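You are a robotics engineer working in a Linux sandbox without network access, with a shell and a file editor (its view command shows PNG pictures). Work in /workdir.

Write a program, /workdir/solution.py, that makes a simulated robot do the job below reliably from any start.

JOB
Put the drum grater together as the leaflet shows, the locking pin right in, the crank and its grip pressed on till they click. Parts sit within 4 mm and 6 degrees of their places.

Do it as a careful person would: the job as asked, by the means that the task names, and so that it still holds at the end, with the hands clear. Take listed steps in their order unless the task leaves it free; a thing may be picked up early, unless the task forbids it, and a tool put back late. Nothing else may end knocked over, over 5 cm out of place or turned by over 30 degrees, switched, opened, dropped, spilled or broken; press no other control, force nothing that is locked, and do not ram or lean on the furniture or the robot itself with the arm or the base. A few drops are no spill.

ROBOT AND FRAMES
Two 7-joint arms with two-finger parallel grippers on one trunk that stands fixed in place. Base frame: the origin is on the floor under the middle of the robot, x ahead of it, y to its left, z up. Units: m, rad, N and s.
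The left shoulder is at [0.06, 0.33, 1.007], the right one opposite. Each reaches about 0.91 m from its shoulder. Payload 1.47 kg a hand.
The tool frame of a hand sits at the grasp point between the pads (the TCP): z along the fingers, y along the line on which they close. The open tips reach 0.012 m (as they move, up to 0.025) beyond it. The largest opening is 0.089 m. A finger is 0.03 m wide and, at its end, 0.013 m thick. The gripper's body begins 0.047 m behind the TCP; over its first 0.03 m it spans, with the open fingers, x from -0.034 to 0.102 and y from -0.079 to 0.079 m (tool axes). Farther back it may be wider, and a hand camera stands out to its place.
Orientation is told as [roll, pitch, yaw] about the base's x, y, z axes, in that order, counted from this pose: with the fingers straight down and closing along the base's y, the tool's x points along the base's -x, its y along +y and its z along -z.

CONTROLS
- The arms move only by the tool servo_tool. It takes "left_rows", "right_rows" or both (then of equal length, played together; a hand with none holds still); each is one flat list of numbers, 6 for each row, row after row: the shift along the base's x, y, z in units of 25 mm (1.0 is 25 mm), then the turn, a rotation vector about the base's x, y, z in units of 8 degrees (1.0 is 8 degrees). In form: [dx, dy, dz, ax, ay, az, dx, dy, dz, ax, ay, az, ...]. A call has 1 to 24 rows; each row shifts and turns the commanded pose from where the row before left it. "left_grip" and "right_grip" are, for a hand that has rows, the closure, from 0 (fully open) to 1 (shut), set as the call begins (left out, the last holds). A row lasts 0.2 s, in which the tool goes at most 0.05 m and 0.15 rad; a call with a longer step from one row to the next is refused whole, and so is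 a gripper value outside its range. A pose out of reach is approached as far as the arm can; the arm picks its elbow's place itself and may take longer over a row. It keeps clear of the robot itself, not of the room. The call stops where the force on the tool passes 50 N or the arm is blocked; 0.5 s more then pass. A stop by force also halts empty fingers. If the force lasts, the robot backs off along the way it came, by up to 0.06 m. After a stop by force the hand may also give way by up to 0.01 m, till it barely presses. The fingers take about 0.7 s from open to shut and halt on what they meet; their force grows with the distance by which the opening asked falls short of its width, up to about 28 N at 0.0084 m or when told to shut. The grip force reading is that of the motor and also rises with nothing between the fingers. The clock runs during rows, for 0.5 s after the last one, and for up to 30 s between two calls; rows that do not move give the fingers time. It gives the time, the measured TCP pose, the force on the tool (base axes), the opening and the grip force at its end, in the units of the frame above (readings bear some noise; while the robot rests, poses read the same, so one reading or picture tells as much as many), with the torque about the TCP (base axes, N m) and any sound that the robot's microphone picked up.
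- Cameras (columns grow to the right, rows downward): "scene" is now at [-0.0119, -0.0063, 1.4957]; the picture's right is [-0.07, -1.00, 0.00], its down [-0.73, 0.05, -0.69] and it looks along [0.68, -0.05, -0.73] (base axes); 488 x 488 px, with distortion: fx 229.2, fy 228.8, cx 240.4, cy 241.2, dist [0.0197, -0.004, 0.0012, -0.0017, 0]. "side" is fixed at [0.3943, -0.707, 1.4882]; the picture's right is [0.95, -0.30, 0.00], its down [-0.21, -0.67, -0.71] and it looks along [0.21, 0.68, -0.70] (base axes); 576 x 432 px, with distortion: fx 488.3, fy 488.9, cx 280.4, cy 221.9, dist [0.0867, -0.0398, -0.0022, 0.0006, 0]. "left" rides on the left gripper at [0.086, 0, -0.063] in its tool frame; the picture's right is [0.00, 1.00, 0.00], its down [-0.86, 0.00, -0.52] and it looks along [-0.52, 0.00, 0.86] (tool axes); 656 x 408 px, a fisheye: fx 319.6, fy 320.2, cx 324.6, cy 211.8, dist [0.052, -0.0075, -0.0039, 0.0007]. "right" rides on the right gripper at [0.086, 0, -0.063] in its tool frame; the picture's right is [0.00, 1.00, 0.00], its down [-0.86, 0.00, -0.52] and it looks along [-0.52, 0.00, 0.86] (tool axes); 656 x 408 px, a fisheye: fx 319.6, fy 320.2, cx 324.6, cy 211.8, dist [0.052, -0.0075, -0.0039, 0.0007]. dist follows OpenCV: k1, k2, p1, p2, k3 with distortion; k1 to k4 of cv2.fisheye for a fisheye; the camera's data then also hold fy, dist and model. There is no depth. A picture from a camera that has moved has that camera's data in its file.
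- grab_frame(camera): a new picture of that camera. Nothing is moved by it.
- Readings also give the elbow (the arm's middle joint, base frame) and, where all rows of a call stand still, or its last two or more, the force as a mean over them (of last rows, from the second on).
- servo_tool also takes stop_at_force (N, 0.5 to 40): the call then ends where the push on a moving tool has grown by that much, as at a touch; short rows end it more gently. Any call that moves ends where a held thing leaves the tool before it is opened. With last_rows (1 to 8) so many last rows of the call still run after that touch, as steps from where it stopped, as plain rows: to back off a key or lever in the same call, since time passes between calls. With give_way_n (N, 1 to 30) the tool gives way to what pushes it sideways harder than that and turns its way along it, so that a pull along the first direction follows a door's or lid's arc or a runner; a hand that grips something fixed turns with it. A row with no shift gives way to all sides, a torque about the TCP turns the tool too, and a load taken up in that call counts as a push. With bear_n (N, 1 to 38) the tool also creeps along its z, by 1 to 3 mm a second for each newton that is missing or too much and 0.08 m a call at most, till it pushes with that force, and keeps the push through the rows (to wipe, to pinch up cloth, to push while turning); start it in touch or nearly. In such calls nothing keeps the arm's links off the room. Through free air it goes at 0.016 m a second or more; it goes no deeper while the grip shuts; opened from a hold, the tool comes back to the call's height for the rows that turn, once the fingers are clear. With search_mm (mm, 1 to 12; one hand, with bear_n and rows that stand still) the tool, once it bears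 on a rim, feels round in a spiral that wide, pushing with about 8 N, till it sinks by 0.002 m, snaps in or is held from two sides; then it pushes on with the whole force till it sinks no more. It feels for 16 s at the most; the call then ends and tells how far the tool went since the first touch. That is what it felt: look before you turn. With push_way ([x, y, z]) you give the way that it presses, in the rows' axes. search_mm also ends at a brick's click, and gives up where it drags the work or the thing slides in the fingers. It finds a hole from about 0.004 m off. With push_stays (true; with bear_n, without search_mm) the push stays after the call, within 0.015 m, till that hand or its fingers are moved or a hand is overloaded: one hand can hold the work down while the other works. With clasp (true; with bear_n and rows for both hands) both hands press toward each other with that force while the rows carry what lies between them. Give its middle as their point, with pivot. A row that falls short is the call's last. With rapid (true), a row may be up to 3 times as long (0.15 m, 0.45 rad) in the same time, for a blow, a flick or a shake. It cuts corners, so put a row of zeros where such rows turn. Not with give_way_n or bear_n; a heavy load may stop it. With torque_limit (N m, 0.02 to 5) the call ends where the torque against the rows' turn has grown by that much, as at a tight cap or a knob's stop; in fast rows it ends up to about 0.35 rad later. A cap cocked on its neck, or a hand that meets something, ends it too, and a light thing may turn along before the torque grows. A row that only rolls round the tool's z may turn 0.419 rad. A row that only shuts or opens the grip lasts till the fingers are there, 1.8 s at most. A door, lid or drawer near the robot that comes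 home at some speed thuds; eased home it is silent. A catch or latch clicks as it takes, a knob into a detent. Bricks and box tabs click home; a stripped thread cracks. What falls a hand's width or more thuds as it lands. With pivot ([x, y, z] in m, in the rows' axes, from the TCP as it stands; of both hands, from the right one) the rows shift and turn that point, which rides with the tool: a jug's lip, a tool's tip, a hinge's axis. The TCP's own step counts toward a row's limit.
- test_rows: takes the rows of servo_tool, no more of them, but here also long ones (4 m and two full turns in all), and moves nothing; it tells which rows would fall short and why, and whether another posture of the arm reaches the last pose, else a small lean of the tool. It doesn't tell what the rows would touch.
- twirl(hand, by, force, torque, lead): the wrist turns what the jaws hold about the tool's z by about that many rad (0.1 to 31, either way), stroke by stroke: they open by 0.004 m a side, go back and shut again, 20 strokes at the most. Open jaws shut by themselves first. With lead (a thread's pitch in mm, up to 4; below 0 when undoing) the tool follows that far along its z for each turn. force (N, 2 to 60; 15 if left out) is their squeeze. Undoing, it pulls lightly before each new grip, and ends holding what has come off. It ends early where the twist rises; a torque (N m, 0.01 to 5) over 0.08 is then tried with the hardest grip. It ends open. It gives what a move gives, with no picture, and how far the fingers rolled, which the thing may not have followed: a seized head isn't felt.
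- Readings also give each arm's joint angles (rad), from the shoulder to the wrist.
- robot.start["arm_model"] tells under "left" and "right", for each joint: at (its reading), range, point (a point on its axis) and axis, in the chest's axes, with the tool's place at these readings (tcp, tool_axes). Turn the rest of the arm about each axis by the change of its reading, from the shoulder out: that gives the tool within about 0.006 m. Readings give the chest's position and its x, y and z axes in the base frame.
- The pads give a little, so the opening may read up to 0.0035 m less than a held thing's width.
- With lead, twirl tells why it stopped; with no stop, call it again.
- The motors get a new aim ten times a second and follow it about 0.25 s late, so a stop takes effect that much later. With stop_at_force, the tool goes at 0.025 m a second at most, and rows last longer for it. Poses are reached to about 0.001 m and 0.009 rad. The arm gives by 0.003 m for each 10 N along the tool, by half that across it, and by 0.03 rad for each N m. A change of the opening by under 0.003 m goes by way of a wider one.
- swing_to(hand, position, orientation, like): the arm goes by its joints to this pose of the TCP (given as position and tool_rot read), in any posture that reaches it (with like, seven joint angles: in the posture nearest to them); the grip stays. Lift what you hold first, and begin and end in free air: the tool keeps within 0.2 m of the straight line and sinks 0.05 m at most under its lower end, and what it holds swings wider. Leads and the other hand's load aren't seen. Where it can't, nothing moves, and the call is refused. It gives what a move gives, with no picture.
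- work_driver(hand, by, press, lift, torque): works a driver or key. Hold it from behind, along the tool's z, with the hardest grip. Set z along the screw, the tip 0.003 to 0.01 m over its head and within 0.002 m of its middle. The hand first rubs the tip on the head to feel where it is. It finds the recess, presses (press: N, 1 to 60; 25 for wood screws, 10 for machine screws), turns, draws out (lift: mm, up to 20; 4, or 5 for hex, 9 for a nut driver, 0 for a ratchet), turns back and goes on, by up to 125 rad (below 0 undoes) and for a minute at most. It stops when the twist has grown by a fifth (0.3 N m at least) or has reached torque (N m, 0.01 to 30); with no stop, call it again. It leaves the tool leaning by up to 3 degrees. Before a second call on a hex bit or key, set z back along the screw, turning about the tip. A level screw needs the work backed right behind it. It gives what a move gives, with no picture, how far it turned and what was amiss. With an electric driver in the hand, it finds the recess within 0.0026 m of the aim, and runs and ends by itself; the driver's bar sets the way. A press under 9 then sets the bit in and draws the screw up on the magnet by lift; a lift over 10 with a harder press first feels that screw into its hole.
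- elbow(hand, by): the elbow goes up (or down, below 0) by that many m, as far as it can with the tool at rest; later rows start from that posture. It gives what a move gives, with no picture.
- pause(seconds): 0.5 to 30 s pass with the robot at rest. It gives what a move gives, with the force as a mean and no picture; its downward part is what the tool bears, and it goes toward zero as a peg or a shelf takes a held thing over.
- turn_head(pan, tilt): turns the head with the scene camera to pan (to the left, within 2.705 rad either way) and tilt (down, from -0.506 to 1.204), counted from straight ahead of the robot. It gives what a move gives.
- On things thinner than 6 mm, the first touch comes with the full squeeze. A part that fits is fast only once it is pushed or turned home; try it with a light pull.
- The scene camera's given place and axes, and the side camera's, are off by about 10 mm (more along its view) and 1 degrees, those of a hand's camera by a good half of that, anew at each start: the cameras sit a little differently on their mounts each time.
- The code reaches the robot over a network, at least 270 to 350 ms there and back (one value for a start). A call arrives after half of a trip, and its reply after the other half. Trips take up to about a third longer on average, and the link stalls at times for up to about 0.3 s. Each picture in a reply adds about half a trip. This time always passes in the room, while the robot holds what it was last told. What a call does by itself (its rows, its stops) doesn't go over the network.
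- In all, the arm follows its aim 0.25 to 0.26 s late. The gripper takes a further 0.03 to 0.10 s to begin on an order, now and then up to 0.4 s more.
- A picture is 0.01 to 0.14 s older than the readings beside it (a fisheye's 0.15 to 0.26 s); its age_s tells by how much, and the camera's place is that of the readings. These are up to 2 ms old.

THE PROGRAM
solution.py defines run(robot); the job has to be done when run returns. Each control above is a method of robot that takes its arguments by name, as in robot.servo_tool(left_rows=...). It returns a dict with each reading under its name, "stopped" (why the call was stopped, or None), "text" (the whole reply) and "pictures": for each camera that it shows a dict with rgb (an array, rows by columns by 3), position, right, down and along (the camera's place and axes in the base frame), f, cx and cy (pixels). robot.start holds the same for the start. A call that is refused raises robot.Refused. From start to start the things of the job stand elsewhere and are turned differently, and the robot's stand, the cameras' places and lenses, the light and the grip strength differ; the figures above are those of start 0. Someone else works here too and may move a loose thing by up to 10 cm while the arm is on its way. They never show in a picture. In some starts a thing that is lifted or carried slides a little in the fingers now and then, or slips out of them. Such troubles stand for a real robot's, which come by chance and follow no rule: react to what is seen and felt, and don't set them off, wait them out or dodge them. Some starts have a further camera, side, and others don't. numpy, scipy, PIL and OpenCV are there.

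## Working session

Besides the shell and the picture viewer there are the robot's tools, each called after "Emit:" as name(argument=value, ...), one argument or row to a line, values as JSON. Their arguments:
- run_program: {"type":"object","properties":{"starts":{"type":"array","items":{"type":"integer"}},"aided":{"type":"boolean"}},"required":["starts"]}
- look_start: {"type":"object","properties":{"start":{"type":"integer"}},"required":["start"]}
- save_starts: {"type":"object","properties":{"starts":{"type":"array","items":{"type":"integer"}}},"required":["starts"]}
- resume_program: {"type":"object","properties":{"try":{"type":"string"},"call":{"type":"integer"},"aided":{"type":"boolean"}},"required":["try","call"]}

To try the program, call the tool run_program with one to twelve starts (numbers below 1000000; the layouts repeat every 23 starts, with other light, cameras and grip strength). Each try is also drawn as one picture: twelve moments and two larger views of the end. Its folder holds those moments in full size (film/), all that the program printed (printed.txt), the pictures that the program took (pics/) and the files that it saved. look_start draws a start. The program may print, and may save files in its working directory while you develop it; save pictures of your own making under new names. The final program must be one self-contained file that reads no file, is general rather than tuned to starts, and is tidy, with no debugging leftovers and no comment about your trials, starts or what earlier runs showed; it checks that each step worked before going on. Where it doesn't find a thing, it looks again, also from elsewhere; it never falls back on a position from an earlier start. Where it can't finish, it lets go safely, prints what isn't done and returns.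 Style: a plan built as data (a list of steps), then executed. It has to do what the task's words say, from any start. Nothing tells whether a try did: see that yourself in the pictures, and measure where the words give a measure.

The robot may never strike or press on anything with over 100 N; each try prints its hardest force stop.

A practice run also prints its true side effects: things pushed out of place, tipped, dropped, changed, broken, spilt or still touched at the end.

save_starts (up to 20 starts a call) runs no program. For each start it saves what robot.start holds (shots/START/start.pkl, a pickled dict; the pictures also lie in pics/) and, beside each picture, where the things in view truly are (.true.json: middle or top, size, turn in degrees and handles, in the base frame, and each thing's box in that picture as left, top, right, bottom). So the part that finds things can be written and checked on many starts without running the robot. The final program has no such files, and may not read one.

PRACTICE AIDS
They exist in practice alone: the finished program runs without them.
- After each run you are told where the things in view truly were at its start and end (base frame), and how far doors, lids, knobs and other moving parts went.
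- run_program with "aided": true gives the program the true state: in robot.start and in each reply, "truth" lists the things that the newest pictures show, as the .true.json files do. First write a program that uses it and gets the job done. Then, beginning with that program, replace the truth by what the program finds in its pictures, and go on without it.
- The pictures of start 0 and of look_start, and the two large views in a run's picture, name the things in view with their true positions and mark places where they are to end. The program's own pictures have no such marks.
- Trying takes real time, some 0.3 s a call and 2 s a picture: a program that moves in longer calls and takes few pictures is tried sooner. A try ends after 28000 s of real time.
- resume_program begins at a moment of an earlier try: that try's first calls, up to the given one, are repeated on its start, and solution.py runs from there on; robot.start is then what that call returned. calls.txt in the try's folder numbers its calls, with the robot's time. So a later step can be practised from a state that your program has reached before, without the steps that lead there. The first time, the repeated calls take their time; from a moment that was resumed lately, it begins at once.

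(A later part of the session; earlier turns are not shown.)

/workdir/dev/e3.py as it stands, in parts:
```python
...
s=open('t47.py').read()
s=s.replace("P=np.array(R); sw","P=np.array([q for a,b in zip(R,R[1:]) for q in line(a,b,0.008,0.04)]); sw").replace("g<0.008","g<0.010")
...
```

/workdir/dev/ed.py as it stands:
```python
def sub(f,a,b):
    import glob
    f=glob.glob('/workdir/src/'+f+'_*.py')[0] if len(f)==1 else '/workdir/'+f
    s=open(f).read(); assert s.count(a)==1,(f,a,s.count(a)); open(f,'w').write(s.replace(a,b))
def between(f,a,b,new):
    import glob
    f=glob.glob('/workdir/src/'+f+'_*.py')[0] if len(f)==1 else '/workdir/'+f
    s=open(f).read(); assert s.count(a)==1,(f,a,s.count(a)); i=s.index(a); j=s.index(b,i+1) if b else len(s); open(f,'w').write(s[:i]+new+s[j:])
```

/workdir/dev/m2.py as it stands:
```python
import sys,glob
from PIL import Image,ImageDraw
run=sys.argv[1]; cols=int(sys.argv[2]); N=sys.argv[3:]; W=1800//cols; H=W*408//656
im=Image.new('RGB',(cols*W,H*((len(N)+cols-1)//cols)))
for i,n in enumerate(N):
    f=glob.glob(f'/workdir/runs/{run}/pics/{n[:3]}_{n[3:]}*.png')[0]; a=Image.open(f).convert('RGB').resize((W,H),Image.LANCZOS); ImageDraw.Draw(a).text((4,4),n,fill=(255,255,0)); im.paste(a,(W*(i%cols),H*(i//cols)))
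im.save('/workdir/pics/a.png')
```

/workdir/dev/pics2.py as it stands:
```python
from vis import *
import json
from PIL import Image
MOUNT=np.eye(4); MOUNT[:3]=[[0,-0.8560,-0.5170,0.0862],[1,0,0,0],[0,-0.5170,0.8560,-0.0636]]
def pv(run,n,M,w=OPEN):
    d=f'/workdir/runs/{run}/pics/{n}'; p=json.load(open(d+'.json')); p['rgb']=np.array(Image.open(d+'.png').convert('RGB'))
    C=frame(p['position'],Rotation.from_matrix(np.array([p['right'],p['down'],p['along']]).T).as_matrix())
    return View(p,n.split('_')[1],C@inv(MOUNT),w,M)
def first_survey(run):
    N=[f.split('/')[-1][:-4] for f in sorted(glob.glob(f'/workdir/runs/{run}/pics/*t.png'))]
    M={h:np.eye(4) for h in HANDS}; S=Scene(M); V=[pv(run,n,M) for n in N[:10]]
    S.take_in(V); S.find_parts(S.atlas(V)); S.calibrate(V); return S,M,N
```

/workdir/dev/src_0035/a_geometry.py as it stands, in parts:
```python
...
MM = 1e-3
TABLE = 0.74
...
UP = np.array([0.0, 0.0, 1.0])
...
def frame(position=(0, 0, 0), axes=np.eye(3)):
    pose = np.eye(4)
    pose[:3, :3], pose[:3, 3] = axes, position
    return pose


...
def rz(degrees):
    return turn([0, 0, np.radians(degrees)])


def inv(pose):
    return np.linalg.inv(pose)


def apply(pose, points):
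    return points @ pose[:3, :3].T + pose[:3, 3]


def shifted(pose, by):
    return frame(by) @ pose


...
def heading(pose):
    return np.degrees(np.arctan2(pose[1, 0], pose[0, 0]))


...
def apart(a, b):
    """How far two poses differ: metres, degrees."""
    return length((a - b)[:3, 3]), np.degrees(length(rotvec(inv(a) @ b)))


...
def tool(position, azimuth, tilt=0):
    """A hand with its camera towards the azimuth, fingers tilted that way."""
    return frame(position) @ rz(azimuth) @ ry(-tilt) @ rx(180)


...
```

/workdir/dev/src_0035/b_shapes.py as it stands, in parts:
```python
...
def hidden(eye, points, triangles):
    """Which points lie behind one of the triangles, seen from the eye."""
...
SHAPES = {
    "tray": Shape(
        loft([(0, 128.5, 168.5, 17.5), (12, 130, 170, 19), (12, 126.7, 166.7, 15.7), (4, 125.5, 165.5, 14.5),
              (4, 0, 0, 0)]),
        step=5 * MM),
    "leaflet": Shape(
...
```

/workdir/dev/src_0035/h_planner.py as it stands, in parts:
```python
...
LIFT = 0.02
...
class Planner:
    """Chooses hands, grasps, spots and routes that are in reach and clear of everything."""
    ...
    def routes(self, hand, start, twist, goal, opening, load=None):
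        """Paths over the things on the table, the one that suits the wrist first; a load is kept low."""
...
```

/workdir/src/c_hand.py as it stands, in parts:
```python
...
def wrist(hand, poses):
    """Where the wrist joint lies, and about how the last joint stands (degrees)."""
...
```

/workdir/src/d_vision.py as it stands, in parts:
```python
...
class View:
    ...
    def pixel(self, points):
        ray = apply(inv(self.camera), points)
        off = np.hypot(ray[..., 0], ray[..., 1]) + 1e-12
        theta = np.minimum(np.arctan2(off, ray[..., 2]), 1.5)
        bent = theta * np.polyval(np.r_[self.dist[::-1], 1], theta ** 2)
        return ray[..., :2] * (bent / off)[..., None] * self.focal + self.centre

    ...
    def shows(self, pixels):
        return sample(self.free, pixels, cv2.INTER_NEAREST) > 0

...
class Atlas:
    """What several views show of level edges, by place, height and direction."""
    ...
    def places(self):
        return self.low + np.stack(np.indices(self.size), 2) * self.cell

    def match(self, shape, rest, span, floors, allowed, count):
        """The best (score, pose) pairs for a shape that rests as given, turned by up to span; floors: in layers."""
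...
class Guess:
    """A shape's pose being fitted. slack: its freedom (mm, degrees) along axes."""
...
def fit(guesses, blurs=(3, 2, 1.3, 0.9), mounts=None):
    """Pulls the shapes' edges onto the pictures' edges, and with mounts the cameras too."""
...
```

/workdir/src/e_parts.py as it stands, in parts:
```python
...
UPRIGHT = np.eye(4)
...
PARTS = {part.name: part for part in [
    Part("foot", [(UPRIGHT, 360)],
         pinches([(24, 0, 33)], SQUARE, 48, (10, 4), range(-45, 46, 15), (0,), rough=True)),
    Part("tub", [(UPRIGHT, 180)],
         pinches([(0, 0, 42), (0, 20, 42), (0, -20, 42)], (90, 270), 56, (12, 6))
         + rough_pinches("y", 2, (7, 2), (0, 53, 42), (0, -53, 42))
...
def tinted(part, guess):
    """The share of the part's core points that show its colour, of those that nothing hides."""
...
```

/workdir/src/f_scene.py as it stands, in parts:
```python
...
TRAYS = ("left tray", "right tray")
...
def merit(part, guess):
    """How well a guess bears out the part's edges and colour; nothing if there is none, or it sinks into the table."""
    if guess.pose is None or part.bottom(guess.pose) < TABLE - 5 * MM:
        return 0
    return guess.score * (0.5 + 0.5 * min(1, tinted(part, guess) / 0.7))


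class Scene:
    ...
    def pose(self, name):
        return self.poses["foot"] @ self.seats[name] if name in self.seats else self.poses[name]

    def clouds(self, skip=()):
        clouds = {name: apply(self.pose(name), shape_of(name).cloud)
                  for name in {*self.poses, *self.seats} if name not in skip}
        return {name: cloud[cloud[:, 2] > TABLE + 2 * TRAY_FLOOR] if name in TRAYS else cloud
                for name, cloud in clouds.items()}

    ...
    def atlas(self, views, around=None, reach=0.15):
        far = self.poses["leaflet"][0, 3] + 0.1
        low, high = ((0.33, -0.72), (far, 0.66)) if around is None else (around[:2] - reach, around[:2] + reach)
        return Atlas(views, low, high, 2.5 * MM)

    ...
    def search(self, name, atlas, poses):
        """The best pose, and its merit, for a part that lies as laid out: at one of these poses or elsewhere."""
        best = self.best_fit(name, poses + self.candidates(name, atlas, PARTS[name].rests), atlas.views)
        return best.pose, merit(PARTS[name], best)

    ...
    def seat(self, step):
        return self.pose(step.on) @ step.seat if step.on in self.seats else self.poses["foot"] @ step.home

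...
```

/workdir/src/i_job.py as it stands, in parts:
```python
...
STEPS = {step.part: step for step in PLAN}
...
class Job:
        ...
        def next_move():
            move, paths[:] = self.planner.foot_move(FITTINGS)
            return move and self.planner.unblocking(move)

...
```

```bash
cd /workdir/dev && cat vis.py | head -30 && python - <<'E'
from ed import *
between('e','def tinted(part, guess):','def hollowness','''def tinted(part, guess):
    """The share of the part's core points that show its colour; those that may be hidden count only in its favour."""
    votes = []
    for view in guess.views if part.colour else ():
        points = apply(guess.pose, np.array(part.cores) * MM)
        pixels = view.pixel(points)
        painted = view.painted(part.colour, pixels)
        votes.extend(painted[painted | view.shows(pixels) & ~hidden(view.eye, points, guess.covers)])
    return np.mean(votes) if votes else 1


''')
E
cd /workdir && cat build.sh; export OMP_NUM_THREADS=1 OPENBLAS_NUM_THREADS=1; cd dev; (python t84.py 0 > /tmp/a0 2>&1 &  python t84.py 1 > /tmp/a1 2>&1; wait); cat /tmp/a0 /tmp/a1
```

```text
import sys,pickle,glob,time
for f in sorted(glob.glob('/workdir/src/[a-i]_*.py')): exec(compile(open(f).read(),f,'exec'))
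np.set_printoptions(precision=1,suppress=True,linewidth=170)
def loadlog(s): return pickle.load(open(glob.glob(f'/workdir/runs/0[12][90]_start{s}/log.pkl')[0],'rb'))
def truths(L):
    T={t['name']:t for l in L for t in l['truth']}; X={}
    for name,t in T.items():
        n=name.split()[-1]; c=np.array(t['centre'])
        if n=='pin': X[n]=frame(c)@rz(t['yaw']+90)
        elif n=='drum': X[n]=frame(c)@rz(T['drum tray']['yaw'])
        elif n=='grip': X[n]=frame(c)@rz(T['crank tray']['yaw'])
        elif n=='crank': X[n]=frame(c)@rz(t['yaw']-90)@rx(90)
        elif n=='tray': X[name]=frame([c[0],c[1],0.74])@rz(t['yaw'])
        elif n in SHAPES: X[n]=frame([c[0],c[1],t['foot_top_z'][0]])@rz(t['yaw'])
    return X
def getviews(L):
    M={h:np.eye(4) for h in HANDS}
    return M,[View(l['pic'],l['hand'],l['tool'],l['w'],M) for l in L]
def shp(n): return SHAPES[n.split()[-1]]
def overlay(v,items,Z=2,mask=True):
    im=cv2.resize((255*(np.clip((v.tone/22)**2-20,0,255)/255)**.75).astype(np.uint8),None,fx=Z,fy=Z,interpolation=cv2.INTER_CUBIC)
    if mask: im[cv2.resize(v.free,None,fx=Z,fy=Z,interpolation=cv2.INTER_NEAREST)==0,1]//=2
    for s,X in items:
        i=Guess(s,X,[]).visible(v)
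        for a in (v.pixel(apply(X,s.points[i]))+.5)*Z-.5: cv2.circle(im,tuple(np.round(a*8).astype(int)),6,(0,255,0),-1,cv2.LINE_AA,3)
    return im
def save(im,n='a'): cv2.imwrite(f'/workdir/pics/{n}.png',im[:,:,::-1])
def crop(v,s,X,size=330,draw=True,r=None):
    c=apply(X,s.middle); p=v.pixel(c); r=r or 1.15*s.radius/length(c-v.eye)*330; Z=size/(2*r)
    A=np.array([[Z,0,size/2-Z*p[0]],[0,Z,size/2-Z*p[1]]]); im=cv2.warpAffine((255*(np.clip((v.tone/22)**2-20,0,255)/255)**.7).astype(np.uint8),A,(size,size),flags=cv2.INTER_CUBIC)
#!/bin/bash
# build.sh [dev [resume-state]] : concatenates src into solution.py
cd /workdir
cat src/[a-z]_*.py > solution.py
if [ "$1" = dev ]; then cat dev/wrap.py >> solution.py; echo "_RESUME = '$2'" >> solution.py; fi
python -c "import ast;ast.parse(open('solution.py').read())" && wc -l solution.py
344_right 0.5 [-7.9  0.9  0.5] [501.3 -27.9]
351_right 0.61 [-8.4  0.6  0.2] [501.7 -28.3]
359_right 0.59 [-8.4  0.4  0.2] [501.5 -28.2]
437_right 0.6 [-8.4  0.3  0.3] [501.6 -28. ]
735_right 0.57 [-8.4  0.9  0.2] [501.5 -28. ]
403_left pusher 0.64 0.9
403_left hopper 0.65 1.0
403_left pin 0.74 1.3
403_left grip 0.68 2.9
403_left crank 0.66 2.3
403_left drum 0.72 1.8
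403_left tub 0.68 1.6
641_left pusher 0.63 1.4
641_left hopper 0.64 1.0
641_left pin 0.72 1.2
641_left grip 0.69 3.0
641_left crank 0.65 2.4
641_left drum 0.71 1.6
641_left tub 0.67 1.4
701_left pusher 0.63 1.3
701_left hopper 0.64 1.0
701_left pin 0.75 1.3
701_left grip 0.7 3.0
701_left crank 0.64 2.4
701_left drum 0.72 2.1
701_left tub 0.68 1.4
739_right pusher 0.72 1.5
739_right hopper 0.63 0.9
739_right pin 0.69 1.2
739_right grip 0.7 2.8
739_right crank 0.6 2.3
739_right drum 0.43 64.5
739_right tub 0.66 1.0
375_right 0.67 [((246, 221, 161), 'wood'), ((245, 177, 102), 'wood'), ((248, 220, 172), 'grey')]
440_right 0.64 [((236, 215, 157), 'grey'), ((236, 195, 131), 'wood'), ((232, 177, 111), 'wood')]
```

```bash
cd /workdir/dev && export OMP_NUM_THREADS=1 OPENBLAS_NUM_THREADS=1; cat ../runs/042_start129/printed.txt | tail -30; ls ../runs/042_start129/pics/*t.png | xargs -n1 basename | sed 's/.png//' | tr '\n' ' '; cat > t86.py <<'E'
from pics2 import *
run='042_start129'; S,M,N=first_survey(run)
for t in TRAYS: print(t,S.poses[t][:2,3]*1e3,heading(S.poses[t]))
V=[pv(run,n,M) for n in N if 117<=int(n[:3])<=150]
t0=time.time(); atlas=Atlas(V,(0.3,-0.75),(1.15,0.65),5*MM)
level, ahead = np.zeros(atlas.size, int), atlas.places()[..., 0]
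for sc,p in atlas.match(SHAPES["tray"], UPRIGHT, 180, level, ahead < 0.95, 2):
    g=Guess(SHAPES['tray'],p,V); fit([g],(8,6,4,3,2,1.3)); print(sc,g.score,g.pose[:2,3]*1e3,heading(g.pose),time.time()-t0)
for t in TRAYS:
    g=Guess(SHAPES['tray'],S.poses[t],V); fit([g],(4,3,2,1.3)); print(t,g.score,g.pose[:2,3]*1e3,heading(g.pose),time.time()-t0)
E
python t86.py
```

```text
Setback with the column: the part slipped in the left hand
Setback with the column: the column is not where it was
Setback with the column: the parts keep being in the way
Setback with the column: the column is not where it was
Setback with the column: the column is not where it was
Setback with the column: the column is not where it was
Not done: column, housing, pin, drum, crank, grip, drum right in, pin right in, hopper, pusher, crank straight down, look at the top, look at the sides
000_left 000_right 007_left 008_right 015_left 016_right 024_left 025_right 033_left 034_right 041_right 048_right 057_right 066_left 071_left 077_left 082_left 085_left 092_left 098_left 103_left 107_left 117_left 118_right 125_left 126_right 132_left 133_right 140_left 141_right 149_left 150_right 164_left 174_left 183_right 187_right 195_left 203_right 211_left 212_right 217_left 218_right 224_left 225_right 231_left 232_right 238_left 242_left 249_right 253_right 262_left 268_left 272_left 277_left 280_left 290_left 296_left 301_left 306_left 311_left 316_left 319_left 323_left 329_left 332_left 343_left 349_left 356_left 359_left 369_left 376_left 377_right 385_left 386_right 393_left 394_right 401_left 402_right 409_left 410_right 423_left 432_left 444_right 448_right 459_left 469_left 479_left 480_right 490_left 492_right 502_left 503_right 514_left 515_right 525_left 534_left 542_right 546_right 554_left 559_left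 565_left 566_right 572_left 573_right 578_left 579_right 586_left 587_right 594_left 595_right 608_left 612_left 623_right 632_right 645_left 649_left 654_left 659_left 662_left 673_left 678_left 683_left left tray [650.  292.4] 90.51593818653322
right tray [ 660.2 -351.8] 99.86171766940939
0.431980115990058 0.8122542748445218 [645.4 236.8] 97.07807705143291 5.091870069503784
0.3643192488262911 0.7505292970231281 [ 660.2 -352.1] 99.8944426944204 5.516399621963501
left tray 0.3012414868849501 [639.7 293.5] 95.65532956389507 5.7866785526275635
right tray 0.7505115673868172 [ 660.2 -352.1] 99.88551834740848 6.037081003189087
```

```bash
cd /workdir/dev && export OMP_NUM_THREADS=1 OPENBLAS_NUM_THREADS=1; cat > t87.py <<'E'
from pics2 import *
run='042_start129'; S,M,N=first_survey(run)
A=S.poses['left tray']; B=frame([.6454,.2368,TABLE])@rz(97.08)
for n in N[8:24]:
    v=pv(run,n,M); o=[]
    for P in (A,B):
        g=Guess(SHAPES['tray'],P,[v],slack=(1.5,1.5,.01,.01,.01,1)); fit([g],(3,2,1.3)); o.append((round(g.score,2),round(g.seen)))
    print(n,o)
print({n:(p[:2,3]*1e3).round().tolist() for n,p in S.poses.items()})
E
python t87.py; sed -n 34,118p ../runs/042_start129/calls.txt | cut -c1-150
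```

```text
033_left [(np.float64(0.82), 384), (np.float64(0.32), 330)]
034_right [(0, 0), (np.float64(0.06), 15)]
041_right [(0, 0), (0, 0)]
048_right [(0, 0), (0, 0)]
057_right [(0, 0), (0, 0)]
066_left [(np.float64(0.69), 266), (np.float64(0.16), 378)]
071_left [(np.float64(0.64), 138), (np.float64(0.22), 221)]
077_left [(np.float64(0.71), 254), (np.float64(0.19), 266)]
082_left [(np.float64(0.6), 156), (np.float64(0.2), 236)]
085_left [(np.float64(0.62), 60), (np.float64(0.19), 99)]
092_left [(np.float64(0.72), 110), (np.float64(0.18), 147)]
098_left [(np.float64(0.71), 127), (np.float64(0.2), 166)]
103_left [(np.float64(0.69), 379), (np.float64(0.16), 370)]
107_left [(np.float64(0.65), 329), (np.float64(0.22), 348)]
117_left [(np.float64(0.26), 376), (np.float64(0.88), 406)]
118_right [(0, 0), (0, 0)]
{'left tray': [650.0, 292.0], 'right tray': [660.0, -352.0], 'foot': [669.0, -47.0], 'leaflet': [911.0, -3.0], 'tub': [717.0, 120.0], 'column': [573.0, 324.0], 'housing': [784.0, -411.0], 'pin': [559.0, 217.0], 'drum': [634.0, 298.0], 'crank': [561.0, -331.0], 'grip': [557.0, -431.0], 'hopper': [825.0, -75.0], 'pusher': [498.0, -84.0]}
34 73.2 s grab_frame
35 78.6 s servo_tool
36 89.2 s servo_tool
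37 90.4 s servo_tool
38 91.8 s pause
39 92.2 s grab_frame
40 95.5 s servo_tool
41 97.0 s servo_tool
42 98.0 s servo_tool
43 100.5 s servo_tool
44 102.0 s servo_tool
45 103.3 s pause
46 103.6 s grab_frame
47 105.3 s test_rows
48 110.6 s servo_tool
49 111.7 s elbow
50 112.2 s test_rows
51 117.3 s servo_tool
52 118.7 s pause
53 119.0 s grab_frame
54 120.4 s test_rows
55 122.8 s servo_tool
56 124.2 s pause
57 124.5 s grab_frame
58 128.8 s servo_tool
59 131.1 s servo_tool
60 132.7 s servo_tool
61 134.1 s pause
62 134.4 s grab_frame
63 135.2 s test_rows
64 137.5 s servo_tool
65 138.8 s pause
66 139.2 s grab_frame
67 143.3 s servo_tool
68 144.7 s pause
69 145.0 s grab_frame
70 147.3 s servo_tool
71 148.7 s servo_tool
72 149.2 s test_rows
73 151.7 s servo_tool
74 153.1 s pause
75 153.4 s grab_frame
76 158.5 s servo_tool
77 159.8 s servo_tool
78 162.0 s servo_tool
79 163.4 s pause
80 163.7 s grab_frame
81 164.7 s test_rows
82 167.7 s servo_tool
83 169.1 s pause
84 169.4 s grab_frame
85 176.3 s servo_tool
86 177.6 s pause
87 178.0 s grab_frame
88 180.1 s servo_tool
89 181.7 s servo_tool
90 182.2 s test_rows
91 186.4 s servo_tool
92 186.9 s test_rows
93 187.4 s test_rows
94 191.3 s servo_tool
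95 192.6 s pause
96 193.0 s grab_frame
97 193.6 s grab_frame
98 194.3 s test_rows
99 195.6 s elbow
100 196.1 s test_rows
101 198.3 s servo_tool
102 199.7 s pause
103 200.0 s grab_frame
104 200.6 s grab_frame
105 201.4 s test_rows
106 202.9 s elbow
107 203.4 s test_rows
108 206.6 s servo_tool
109 207.9 s pause
110 208.3 s grab_frame
111 208.9 s grab_frame
112 210.3 s elbow
113 210.8 s test_rows
114 211.3 s test_rows
115 213.8 s servo_tool
116 215.1 s pause
117 215.4 s grab_frame
118 216.1 s grab_frame
```

```bash
cd /workdir && ls runs/042_start129 runs/042_start129/film; python dev/m2.py 042_start129 3 092l 098l 103l 107l 117l 125l
```

```text
runs/042_start129:
calls.txt
film
film.png
pics
printed.txt
solution.py

runs/042_start129/film:
00_0s.png
01_64s.png
02_96s.png
03_139s.png
04_198s.png
05_273s.png
06_402s.png
07_513s.png
08_709s.png
09_1028s.png
10_1140s.png
11_1314s.png
```

View /workdir/pics/a.png

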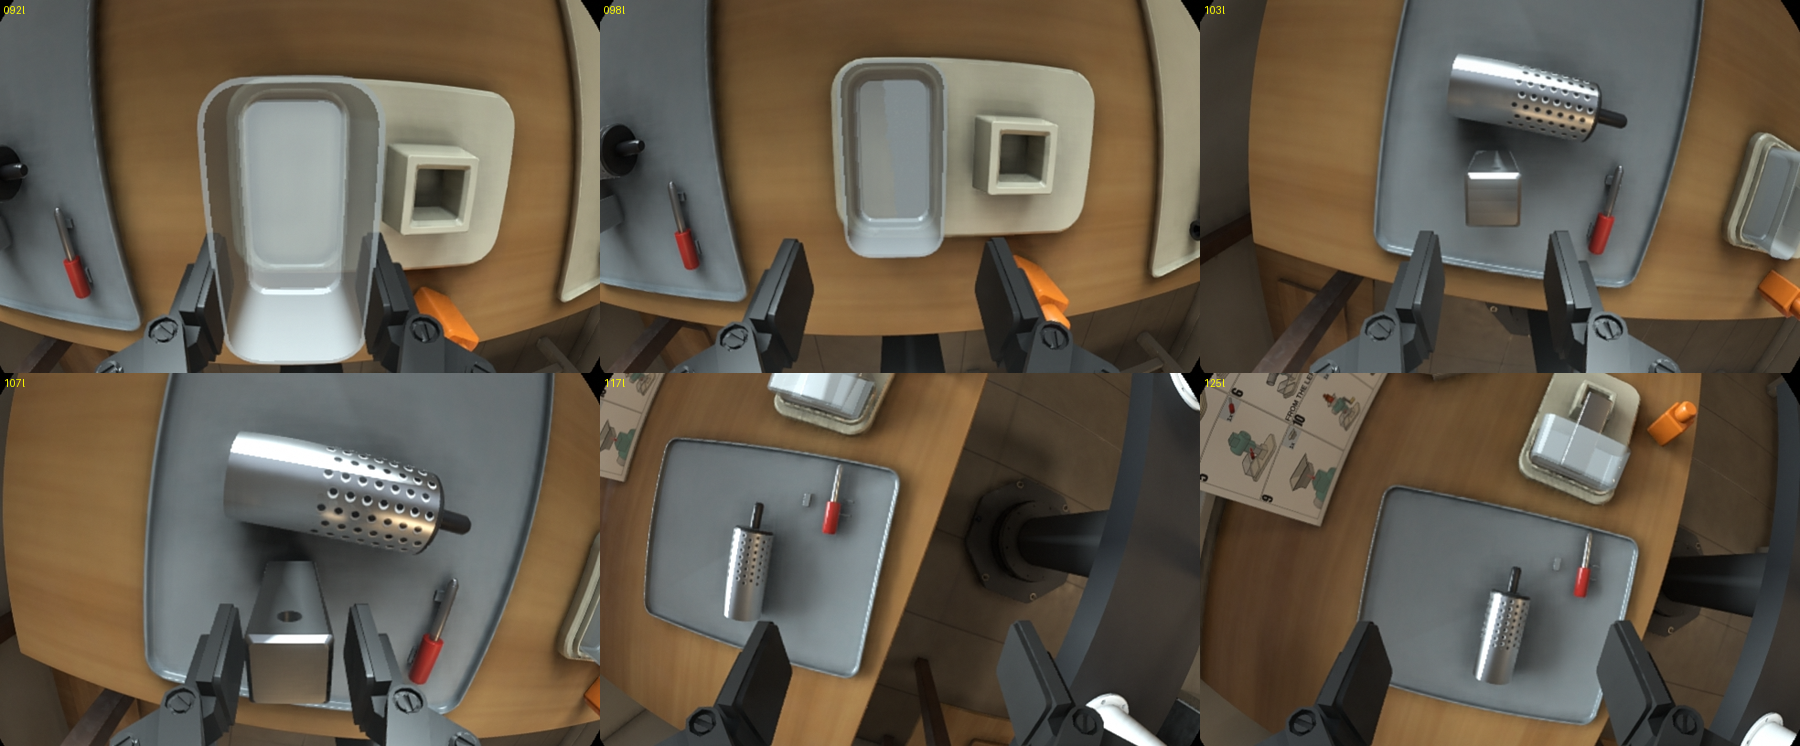

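```bash
cd /workdir/dev && export OMP_NUM_THREADS=1 OPENBLAS_NUM_THREADS=1; cat > t88.py <<'E'
from pics2 import *
run='042_start129'; S,M,N=first_survey(run)
S.poses['foot']=frame([.611,-.035,TABLE])@rz(-92); S.seats['tub']=STEPS['tub'].home; S.poses.pop('tub')
P=Planner(S); mv=P.next_move(STEPS['column']); print(mv.hand,mv.final,mv.grasp.pose[:3,3]*1e3, mv.grasp.pose[:3,2])
v=pv(run,'107_left',M,0.044); print('tool',v.tool[:3,3]*1e3,v.tool[:3,2],'col',S.poses['column'][:3,3]*1e3, (inv(S.poses['column'])@v.tool)[:3,3]*1e3)
g=inv(S.poses['column'])@v.tool; hold=inv(g)
start=shifted(v.tool,UP*LIFT); 
tw=min([S.seat(STEPS['column'])@t for t in PARTS['column'].twins],key=lambda T:apart(T@g,mv.target@mv.grasp.pose)[1])
goal=shifted(tw@g,mv.entry)
for r in P.routes('left',start,wrist('left',start)[1],goal,0.03,('column',hold)):
    for p in r: print(((p@hold)[:3,3]-[0,0,TABLE])*1e3,round(heading(p@hold)))
    break
for n in ('pin','drum','tub'): c=S.clouds()[n]; print(n,c.min(0)*1e3,c.max(0)*1e3)
E
python t88.py; cat ../runs/042_start129/pics/107_left.json | head -c 600
```

```text
left True [ 0.   2.7 90.9] [-0.  -0.3 -1. ]
tool [570.1 321.8 834.2] [ 0.3  0.1 -1. ] col [573.2 323.7 744. ] [-1.2  3.4 90.2]
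[573.7 324.4  24. ] 102
[575.9 294.1  24. ] 101
[578.8 264.5  28.8] 100
[581.6 235.1  28.8] 99
[584.5 205.6  28.8] 97
[587.3 176.2  28.8] 96
[590.1 146.7  28.8] 95
[593.  117.3  29. ] 94
[594.4 102.7  54. ] 94
[595.8  87.9  79. ] 93
[598.7  58.4  79. ] 92
[601.6  29.   79. ] 91
[604.4  -0.5  79. ] 90
[607.3 -29.9  79. ] 89
[610.2 -59.4  79. ] 88
[610.1 -58.1  60. ] 88
pin [517.6 208.3 744. ] [597.6 224.6 759.6]
drum [609.8 230.7 744. ] [657.6 366.  790.8]
tub [558.1  -6.6 756. ] [667.9  52.6 806. ]
{"position": [0.6358, 0.3353, 0.9177], "right": [0.1999, -0.9799, 0.001], "down": [-0.9405, -0.1916, 0.2806], "along": [-0.2748, -0.057, -0.9598], "f": 319.6, "cx": 324.6, "cy": 211.8, "fy": 320.2, "dist": [0.052, -0.0075, -0.0039, 0.0007], "model": "fisheye", "age_s": 0.177}
```

```bash
cd /workdir; cat dev/wrap.py | head -90
```

```text
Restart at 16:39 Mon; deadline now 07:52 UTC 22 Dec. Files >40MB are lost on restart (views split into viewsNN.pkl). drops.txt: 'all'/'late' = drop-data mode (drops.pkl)
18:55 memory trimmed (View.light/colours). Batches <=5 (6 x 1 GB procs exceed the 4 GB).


# ---- DEV WRAPPER (not part of the final program)
import pickle as _pk, os as _os, time as _tm, traceback as _tb, copy as _cp
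np.set_printoptions(precision=1, suppress=True, linewidth=200)
_LOG = open('log.txt', 'w'); _ARMS = open('arms.txt', 'w'); _D = dict(n=0, t=0, truth={}, depth=0, job=None, views=0, tag='')
def _log(*a): print(f"{_D['n']:3d} {_D['t']:5.0f}s", '  ' * _D['depth'] + ' '.join(map(str, a)), file=_LOG, flush=True)
class _Robot:
    def __init__(s, r): s.r = r; s.Refused = r.Refused; s.start = r.start; s.note(r.start)
    def note(s, rep):
        for t in rep.get('truth') or []: _D['truth'][t['name']] = dict(t, n=_D['n'])
        _D['t'] = rep.get('time', _D['t'])
    def __getattr__(s, k):
        def f(**a):
            try: rep = getattr(s.r, k)(**a)
            except s.r.Refused as e: _D['n'] += 1; _log('REFUSED', k, e); raise
            _D['n'] += 1; s.note(rep)
            if 'left_elbow' in rep: print(_D['n'], k[:5], *[np.round(v, 2) for h in HANDS for v in rep[h + '_joint angles'] + rep[h + '_elbow']], file=_ARMS, flush=True)
            if k == 'test_rows':
                if 'fall short' in rep['text']: _log('. test', rep['text'][:200].replace('\n', ' '))
            elif k not in ('grab_frame', 'pause'):
                hs = [h for h in HANDS if h + '_rows' in a or a.get('hand') == h or (_D['job'] and h in _D['job'].loads)]
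                o = {x: (np.round(v, 2).tolist()) for x, v in a.items() if not x.endswith('_rows') and x != 'hand' and k == 'servo_tool'}
                extra = [l for l in rep['text'].splitlines() if l.startswith('heard') or 'since the first' in l or 'felt' in l]
                _log('.', k[:5], *[f"{h[0]}x{len(a.get(h + '_rows', [])) // 6} p{np.array(rep[h + '_position']) * 1e3} F{np.array(rep[h + '_ft_force'])} w{rep[h + '_grip_width'] * 1e3:.1f}" for h in hs], *[f"T{np.array(rep[h + '_ft_torque']) * 100}" for h in hs if 'crank' in _D['tag'] or 'grip' in _D['tag']], o or '', (rep["stopped"] or "").replace("the force on the tool changed by as much as was asked", "F").split("; the commanded")[0][:150], *extra)
            return rep
        return f
def _true(name):
    for k, t in _D['truth'].items():
        if k.split()[-1] == name: return t
def _err(name, pose):
    t = _true(name)
    if t is None or name not in PARTS: return ''
    c = apply(pose, SHAPES[name].middle)
    yaw = heading(pose) - t['yaw']
    return f"err{(c - t['centre']) * 1e3} yaw{(yaw + 45) % 90 - 45:.1f} up{pose[2, :3] * 10} tilt{t['tilt']} (truth of {t['n']})"
def _show(a):
    if isinstance(a, Move) and a.grasp:
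        job = _D['job']; P = job.scene.poses.get(a.part, a.target) @ a.grasp.pose; Q = a.target @ a.grasp.pose
        f = lambda T: f'{np.degrees(np.arccos(-T[2,2])):.0f}/{wrist(a.hand,T)[1]:.0f}/{length(wrist(a.hand,T)[0]-SHOULDER[a.hand])*1e3:.0f}'
        return f"<{a.part}{'' if a.final else '*'}{'T' if a.tips else ''} {a.hand[0]} c{a.cost:.1f} {f(P)}>{f(Q)} to{a.target[:3,3]*1e3} {heading(a.target):.0f}" + (f' SHOVE {-a.entry*1e3}>' if a.shove else ' ROUGH>' if a.grasp.rough else '>')
    if isinstance(a, Step): return a.part
    if isinstance(a, (str, bool, np.bool_, int)): return str(a)
    if isinstance(a, float): return f'{a:.2f}'
    if isinstance(a, Guess): return f'score{a.score:.2f} seen{a.seen:.0f}'
    return ''
def _trace(cls, name, after=None):
    f = getattr(cls, name, None)
    if f is None: return
    def g(self, *a, **k):
        if not after: _log(name, *map(_show, a))
        _D['depth'] += 1; old = _D['tag']; t0 = _tm.process_time()
        if cls is Job: _D['tag'] = name + ' ' + ' '.join(x.part if hasattr(x, 'part') else x for x in a if isinstance(x, (str, Move, Step)))
        try: r = f(self, *a, **k)
        except Setback as e:
            if not getattr(e, 'told', 0): e.told = 1; _log('SETBACK', e)
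            raise
        except Exception as e:
            if not getattr(e, 'told', 0): e.told = 1; _log('BUG', _tb.format_exc()); print('BUG', repr(e))
            raise
        finally: _D['depth'] -= 1; _D['tag'] = old
        if after: _log(name, *map(_show, a), '->', after(self, r, *a), f'[{_tm.process_time() - t0:.0f}s]')
        return r
    setattr(cls, name, g)
for _n in 'shove unwind plumb press slide insert check survey approach reach_down take take_fitted line_up carry release set_down key_in home_in brace hang_crank side_views let_go review search recover'.split(): _trace(Job, _n)
_trace(Job, 'inspect', lambda s, r, *a: f'{r}')
_trace(Scene, 'confirm', lambda s, r, n, *a: f'{r} ' + _err(n, s.poses[n]))
_trace(Scene, 'in_place', lambda s, r, n, *a: f'{r[1]} ' + _show(r[0]) + ' ' + _err(n, r[0].pose))
_trace(Scene, 'find_parts', lambda s, r, *a: ''.join(f'\n        {n} {m:.2f} ' + (_err(n, s.poses[n]) if n in s.poses else 'NOT FOUND') for n, m in r.items() if m < 0.6 or n in s.handled or not s.marks))
def _rel(s, st, pose):
    t, f = _true(st.part), _true('foot'); foot = s.poses['foot']; mid = SHAPES[st.part].middle
    out = f"est{(apply(inv(foot) @ pose, mid) - apply(st.home, mid)) * 1e3}"
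    if t and f:
        F = frame([*f['centre'][:2], TABLE]) @ rz(f['yaw']); out += f" true{(apply(inv(F), np.array(t['centre'])) - apply(st.home, mid)) * 1e3} tilt{t['tilt']}"
    return out
_trace(Scene, 'sight_part', lambda s, r, st, *a: f'off{r[1]*1e3:.1f} merit{r[2]:.2f} ' + _rel(s, st, r[0]))
_trace(Scene, 'sight_seat', lambda s, r, st, *a: f"d{(inv(s.poses['foot']) @ r - inv(s.poses['foot']) @ s.seat(st))[:3,3]*1e3} foot " + _err('foot', s.poses['foot']))
_trace(Scene, 'refit_foot', lambda s, r, *a: f"{s.poses['foot'][:2,3]*1e3} {heading(s.poses['foot']):.1f} " + _err('foot', s.poses['foot']))
_trace(Scene, 'fit_held', lambda s, r, n, h, v, *a: f'score{r[1]:.2f} d{(apply(r[0], SHAPES[n].middle) - apply(h, SHAPES[n].middle))*1e3} r{np.degrees(rotvec(r[0] @ inv(h)))} ' + _err(n, v.tool @ r[0]))
_trace(Planner, 'next_move', lambda s, r, *a: _show(r))
_trace(Planner, 'foot_move', lambda s, r, *a: _show(r[0]))
_view_init = View.__init__
def _vi(s, picture, hand, tool_pose, opening, mounts):
    _view_init(s, picture, hand, tool_pose, opening, mounts); s.raw = (dict(picture), hand, tool_pose, opening, mounts)
View.__init__ = _vi
View.__reduce__ = lambda s: (_mkview, s.raw)
def _mkview(*a): return View(*a)
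_rig_view = Rig.view
def _rv(s, hand, reply):
    v = _rig_view(s, hand, reply); job = _D['job']
```

```bash
cd /workdir && python - <<'E'
import glob,re,numpy as np
n=0
for f in sorted(glob.glob('runs/*/log.txt')):
    for l in open(f):
        m=re.search(r'fit_held (\w+).*score([\d.]+) d\[([^\]]*)\] r\[([^\]]*)\]',l)
        if m:
            n+=1; d=np.array(m[3].split(),float); r=np.array(m[4].split(),float)
            if np.linalg.norm(d)>3.5 or np.linalg.norm(r)>5: print(f.split('/')[1],l.split()[0],m[1],m[2],d,r)
print(n)
E
grep -h "SETBACK.*slipped" runs/*/log.txt | awk '{print $NF}' | sort | uniq -c; grep -l "slipped" runs/*/printed.txt | tr '\n' ' '
```

```text
022_start17 66 column 0.64 [-0.3  0.   4. ] [ 0.1 -0.6  0.1]
022_start4 68 housing 0.57 [ 1.   1.4 -3.4] [-1.2 -0.2  0.3]
023_start0 54 tub 0.28 [5.8 0.5 6.3] [-0.6 -2.9 -0.4]
023_start1 54 tub 0.30 [-3.9  0.9 10.6] [-0.5 -1.9 -0.8]
023_start2 258 crank 0.74 [-2.1  0.2 -1.3] [ -0.  -17.5   0.4]
023_start2 293 grip 0.47 [ 2.  -0.4  1.3] [ 0.1 15.8 -0.2]
023_start5 54 tub 0.49 [ 0.  0. -5.] [ 0.7 -0.6  0.1]
023_start5 115 pin 0.58 [ 2.1  0.3 -3.2] [-0.1  0.9 -0.2]
023_start6 114 pin 0.51 [ 2.7  0.6 -2.2] [-0.2  0.9 -0.5]
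023_start9 124 pin 0.43 [ 2.2  0.3 -3.3] [-0.1  0.9 -0.2]
024_start46 54 tub 0.61 [-3.9  0.5 -0.6] [-0.5 -0.5  0.2]
024_start46 152 pin 0.48 [ 2.9  0.2 -2.4] [-0.1  0.9 -0.2]
024_start54 138 pin 0.41 [ 2.1 -0.1 -3.3] [ 0.1 -0.1  0.1]
024_start54 287 pusher 0.74 [ 0.5  0.6 -5.3] [-0.4  1.3  0.2]
024_start57 117 housing 0.65 [-1.1 -0.   3.6] [-0.4  0.5  0.4]
024_start57 142 pin 0.62 [ 2.2 -0.4 -2.8] [0.1 0.5 0.3]
024_start57 320 pusher 0.76 [ 1.8  0.9 -3.1] [-0.4 -1.8  0.4]
027_start56 190 crank 0.66 [2.3 0.3 1.3] [0.1 6.4 0.6]
029_start61 237 grip 0.59 [ 2.5 -0.2 -2.6] [0.1 0.6 0.2]
029_start61 264 hopper 0.48 [ 3.6  0.8 -2.4] [-1.   3.3 -2.4]
029_start62 129 housing 0.73 [-2.4  0.9  6.1] [-0.3  1.  -0. ]
029_start62 248 grip 0.55 [ 1.7  0.5 -3.4] [-0.2  0.1 -0.1]
029_start63 255 grip 0.61 [1.8 1.4 4.7] [-7.4  1.3  2.4]
029_start64 206 grip 0.62 [ 1.  -1.3 -1.1] [15.1 -0.2 -2.5]
029_start65 42 tub 0.56 [ 0.5  0.2 -5.6] [0.7 1.1 0.5]
030_start68 132 column 0.66 [ 3.3 -0.4 14.1] [ 0.5  0.8 -0.1]
030_start68 135 column 0.75 [-0.5 -0.3  3.5] [ 0.3 -1.   0.1]
030_start69 77 tub 0.65 [-3.6 -0.3  0.2] [ 0.3 -2.8  1.1]
030_start70 65 tub 0.71 [-4.2  0.2 -1. ] [-0.9  1.2  1.4]
030_start70 232 crank 0.68 [2.2 0.2 1.8] [0.1 7.5 0.3]
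032_start77 503 pusher 0.78 [ 1.4  0.5 -6. ] [-0.4  1.3  0.2]
032_start77 528 grip 0.62 [ 2.2 -0.4 -2.7] [0.1 0.2 0.1]
032_start80 63 column 0.78 [-1.4  0.1  5.4] [ 0.1 -0.   0.1]
032_start80 92 housing 0.64 [1.2 0.9 4.9] [-0.6  0.5  0. ]
032_start80 259 pin 0.54 [-3.6  0.2  2.7] [-0.   1.1  0.1]
032_start81 479 pusher 0.70 [-2.4  0.3  3. ] [-0.2  0.4 -0.1]
032_start82 317 grip 0.64 [ 1.9  0.  -3.1] [-0.   0.5 -0.1]
033_start84 512 pusher 0.68 [1.5 0.7 4.3] [-0.5  2.9 -0.5]
033_start87 188 crank 0.52 [-13.3  -0.7  11.6] [  0.1 -48.    1.5]
033_start87 191 crank 0.60 [-1.9 -0.2  6.2] [ 0.2 -1.3 -0.2]
033_start87 194 crank 0.79 [-3.7 -0.1 10.8] [ 0.3 -2.7 -0.3]
033_start87 285 hopper 0.55 [ 1.   1.2 -3.6] [-1.5  3.   0.5]
034_start92 81 tub 0.60 [ 0.6  0.5 -4.1] [0.5 1.  0.4]
036_start101 87 column 0.80 [-1.9  0.4  4.7] [-0.2 -0.4  0.2]
036_start101 181 housing 0.62 [ 0.3 -0.2  8.1] [-0.  -0.8  0.1]
036_start101 339 crank 0.62 [-2.9 -0.1  3. ] [ 0.4  1.7 -0.5]
036_start98 106 housing 0.67 [ 0.2 -1.8  6.9] [ 0.5 -0.9  0.1]
036_start99 182 housing 0.60 [-5.  -0.5  6.4] [0.2 0.3 0.1]
037_start105 438 pusher 0.62 [-2.5 -0.1 -1.1] [  0.3 -16.2  -0.7]
037_start106 188 pin 0.49 [-1.8 -0.1 -2.4] [ 0.  -7.2  0.4]
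038_start103 239 crank 0.69 [ 2.3 -0.4  3.2] [ 0.   8.2 -0.6]
038_start103 416 grip 0.60 [ 2.2 -0.2 -2.8] [0.1 0.6 0.2]
038_start104 115 column 0.66 [-2.1 -0.2  5.2] [-0.2  1.2 -0.4]
038_start104 192 drum 0.55 [-2.1  0.8  3.1] [ 0.   3.1 -0.3]
038_start104 236 crank 0.61 [-8.8  0.5  2.4] [  0.2 -46.3   0.3]
038_start108 618 pusher 0.75 [ 0.8 -0.  -6.8] [-0.1  2.  -0.1]
038_start109 70 tub 0.69 [ 0.6 -0.2 -6. ] [ 0.2 -0.1  0.1]
038_start110 232 pin 0.71 [-3.  -0.2  2.5] [ 0.1 -1.1  0.2]
038_start110 574 pusher 0.56 [ 0.4 -0.8 -3. ] [ 0.1  7.3 -0.1]
038_start110 599 pusher 0.67 [ 4.  -0.2 -2.7] [-0.1  0.2 -0.1]
615
      2 fingers
     42 hand
runs/027_start51/printed.txt runs/029_start63/printed.txt runs/030_start66/printed.txt runs/030_start67/printed.txt runs/030_start68/printed.txt runs/030_start69/printed.txt runs/032_start77/printed.txt runs/032_start78/printed.txt runs/032_start79/printed.txt runs/032_start80/printed.txt runs/032_start81/printed.txt runs/032_start82/printed.txt runs/033_start84/printed.txt runs/034_start90/printed.txt runs/035_start96/printed.txt runs/036_start101/printed.txt runs/036_start99/printed.txt runs/037_start103/printed.txt runs/037_start104/printed.txt runs/037_start105/printed.txt runs/037_start106/printed.txt runs/038_start103/printed.txt runs/038_start104/printed.txt runs/038_start108/printed.txt runs/038_start109/printed.txt runs/038_start110/printed.txt runs/042_start129/printed.txt 
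```

```bash
cd /workdir && python - <<'E'
import glob,re,numpy as np,collections
D=collections.defaultdict(list)
for f in sorted(glob.glob('runs/03*/log.txt')):
    ctx=None
    for l in open(f):
        body=l[10:] if len(l)>10 else ''
        m=re.match(r'\s*\d+\s+\d+s( +)(\S+)',l)
        if not m: continue
        if len(m[1])==1: ctx=m[2]
        m=re.search(r'sight_part (\w+).*off([\d.]+) merit([\d.]+) est\[([^\]]*)\]( true\[([^\]]*)\])?',l)
        if m and ctx=='review':
            t=np.linalg.norm(np.array(m[6].split(),float)) if m[6] else -1
            D[m[1],'home' if 0<=t<9 else 'away' if t>0 else '?'].append(float(m[3]))
for k in sorted(D): print(k,len(D[k]),np.percentile(D[k],[0,5,25,50,75,100]).round(2))
E
```

```text
('column', 'away') 13 [0.28 0.28 0.3  0.37 0.38 0.42]
('column', 'home') 4 [0.68 0.69 0.72 0.73 0.73 0.73]
('crank', 'away') 5 [0.24 0.25 0.28 0.36 0.66 0.69]
('crank', 'home') 2 [0.4  0.41 0.44 0.48 0.51 0.55]
('drum', 'away') 1 [0.32 0.32 0.32 0.32 0.32 0.32]
('drum', 'home') 5 [0.67 0.68 0.72 0.75 0.77 0.81]
('grip', 'away') 2 [0.13 0.16 0.3  0.46 0.62 0.79]
('grip', 'home') 10 [0.35 0.45 0.65 0.72 0.75 0.83]
('hopper', 'away') 4 [0.29 0.29 0.31 0.32 0.34 0.4 ]
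('hopper', 'home') 7 [0.62 0.63 0.66 0.69 0.71 0.73]
('housing', 'away') 9 [0.11 0.11 0.12 0.13 0.14 0.14]
('housing', 'home') 13 [0.67 0.68 0.69 0.7  0.72 0.72]
('pin', 'away') 16 [0.14 0.15 0.15 0.16 0.18 0.24]
('pin', 'home') 22 [0.31 0.43 0.5  0.66 0.68 0.73]
('pusher', 'away') 9 [0.16 0.16 0.18 0.18 0.18 0.21]
('pusher', 'home') 6 [0.   0.14 0.56 0.6  0.62 0.7 ]
('tub', 'away') 2 [0.34 0.34 0.36 0.38 0.39 0.41]
('tub', 'home') 41 [0.6  0.61 0.65 0.69 0.71 0.75]
```

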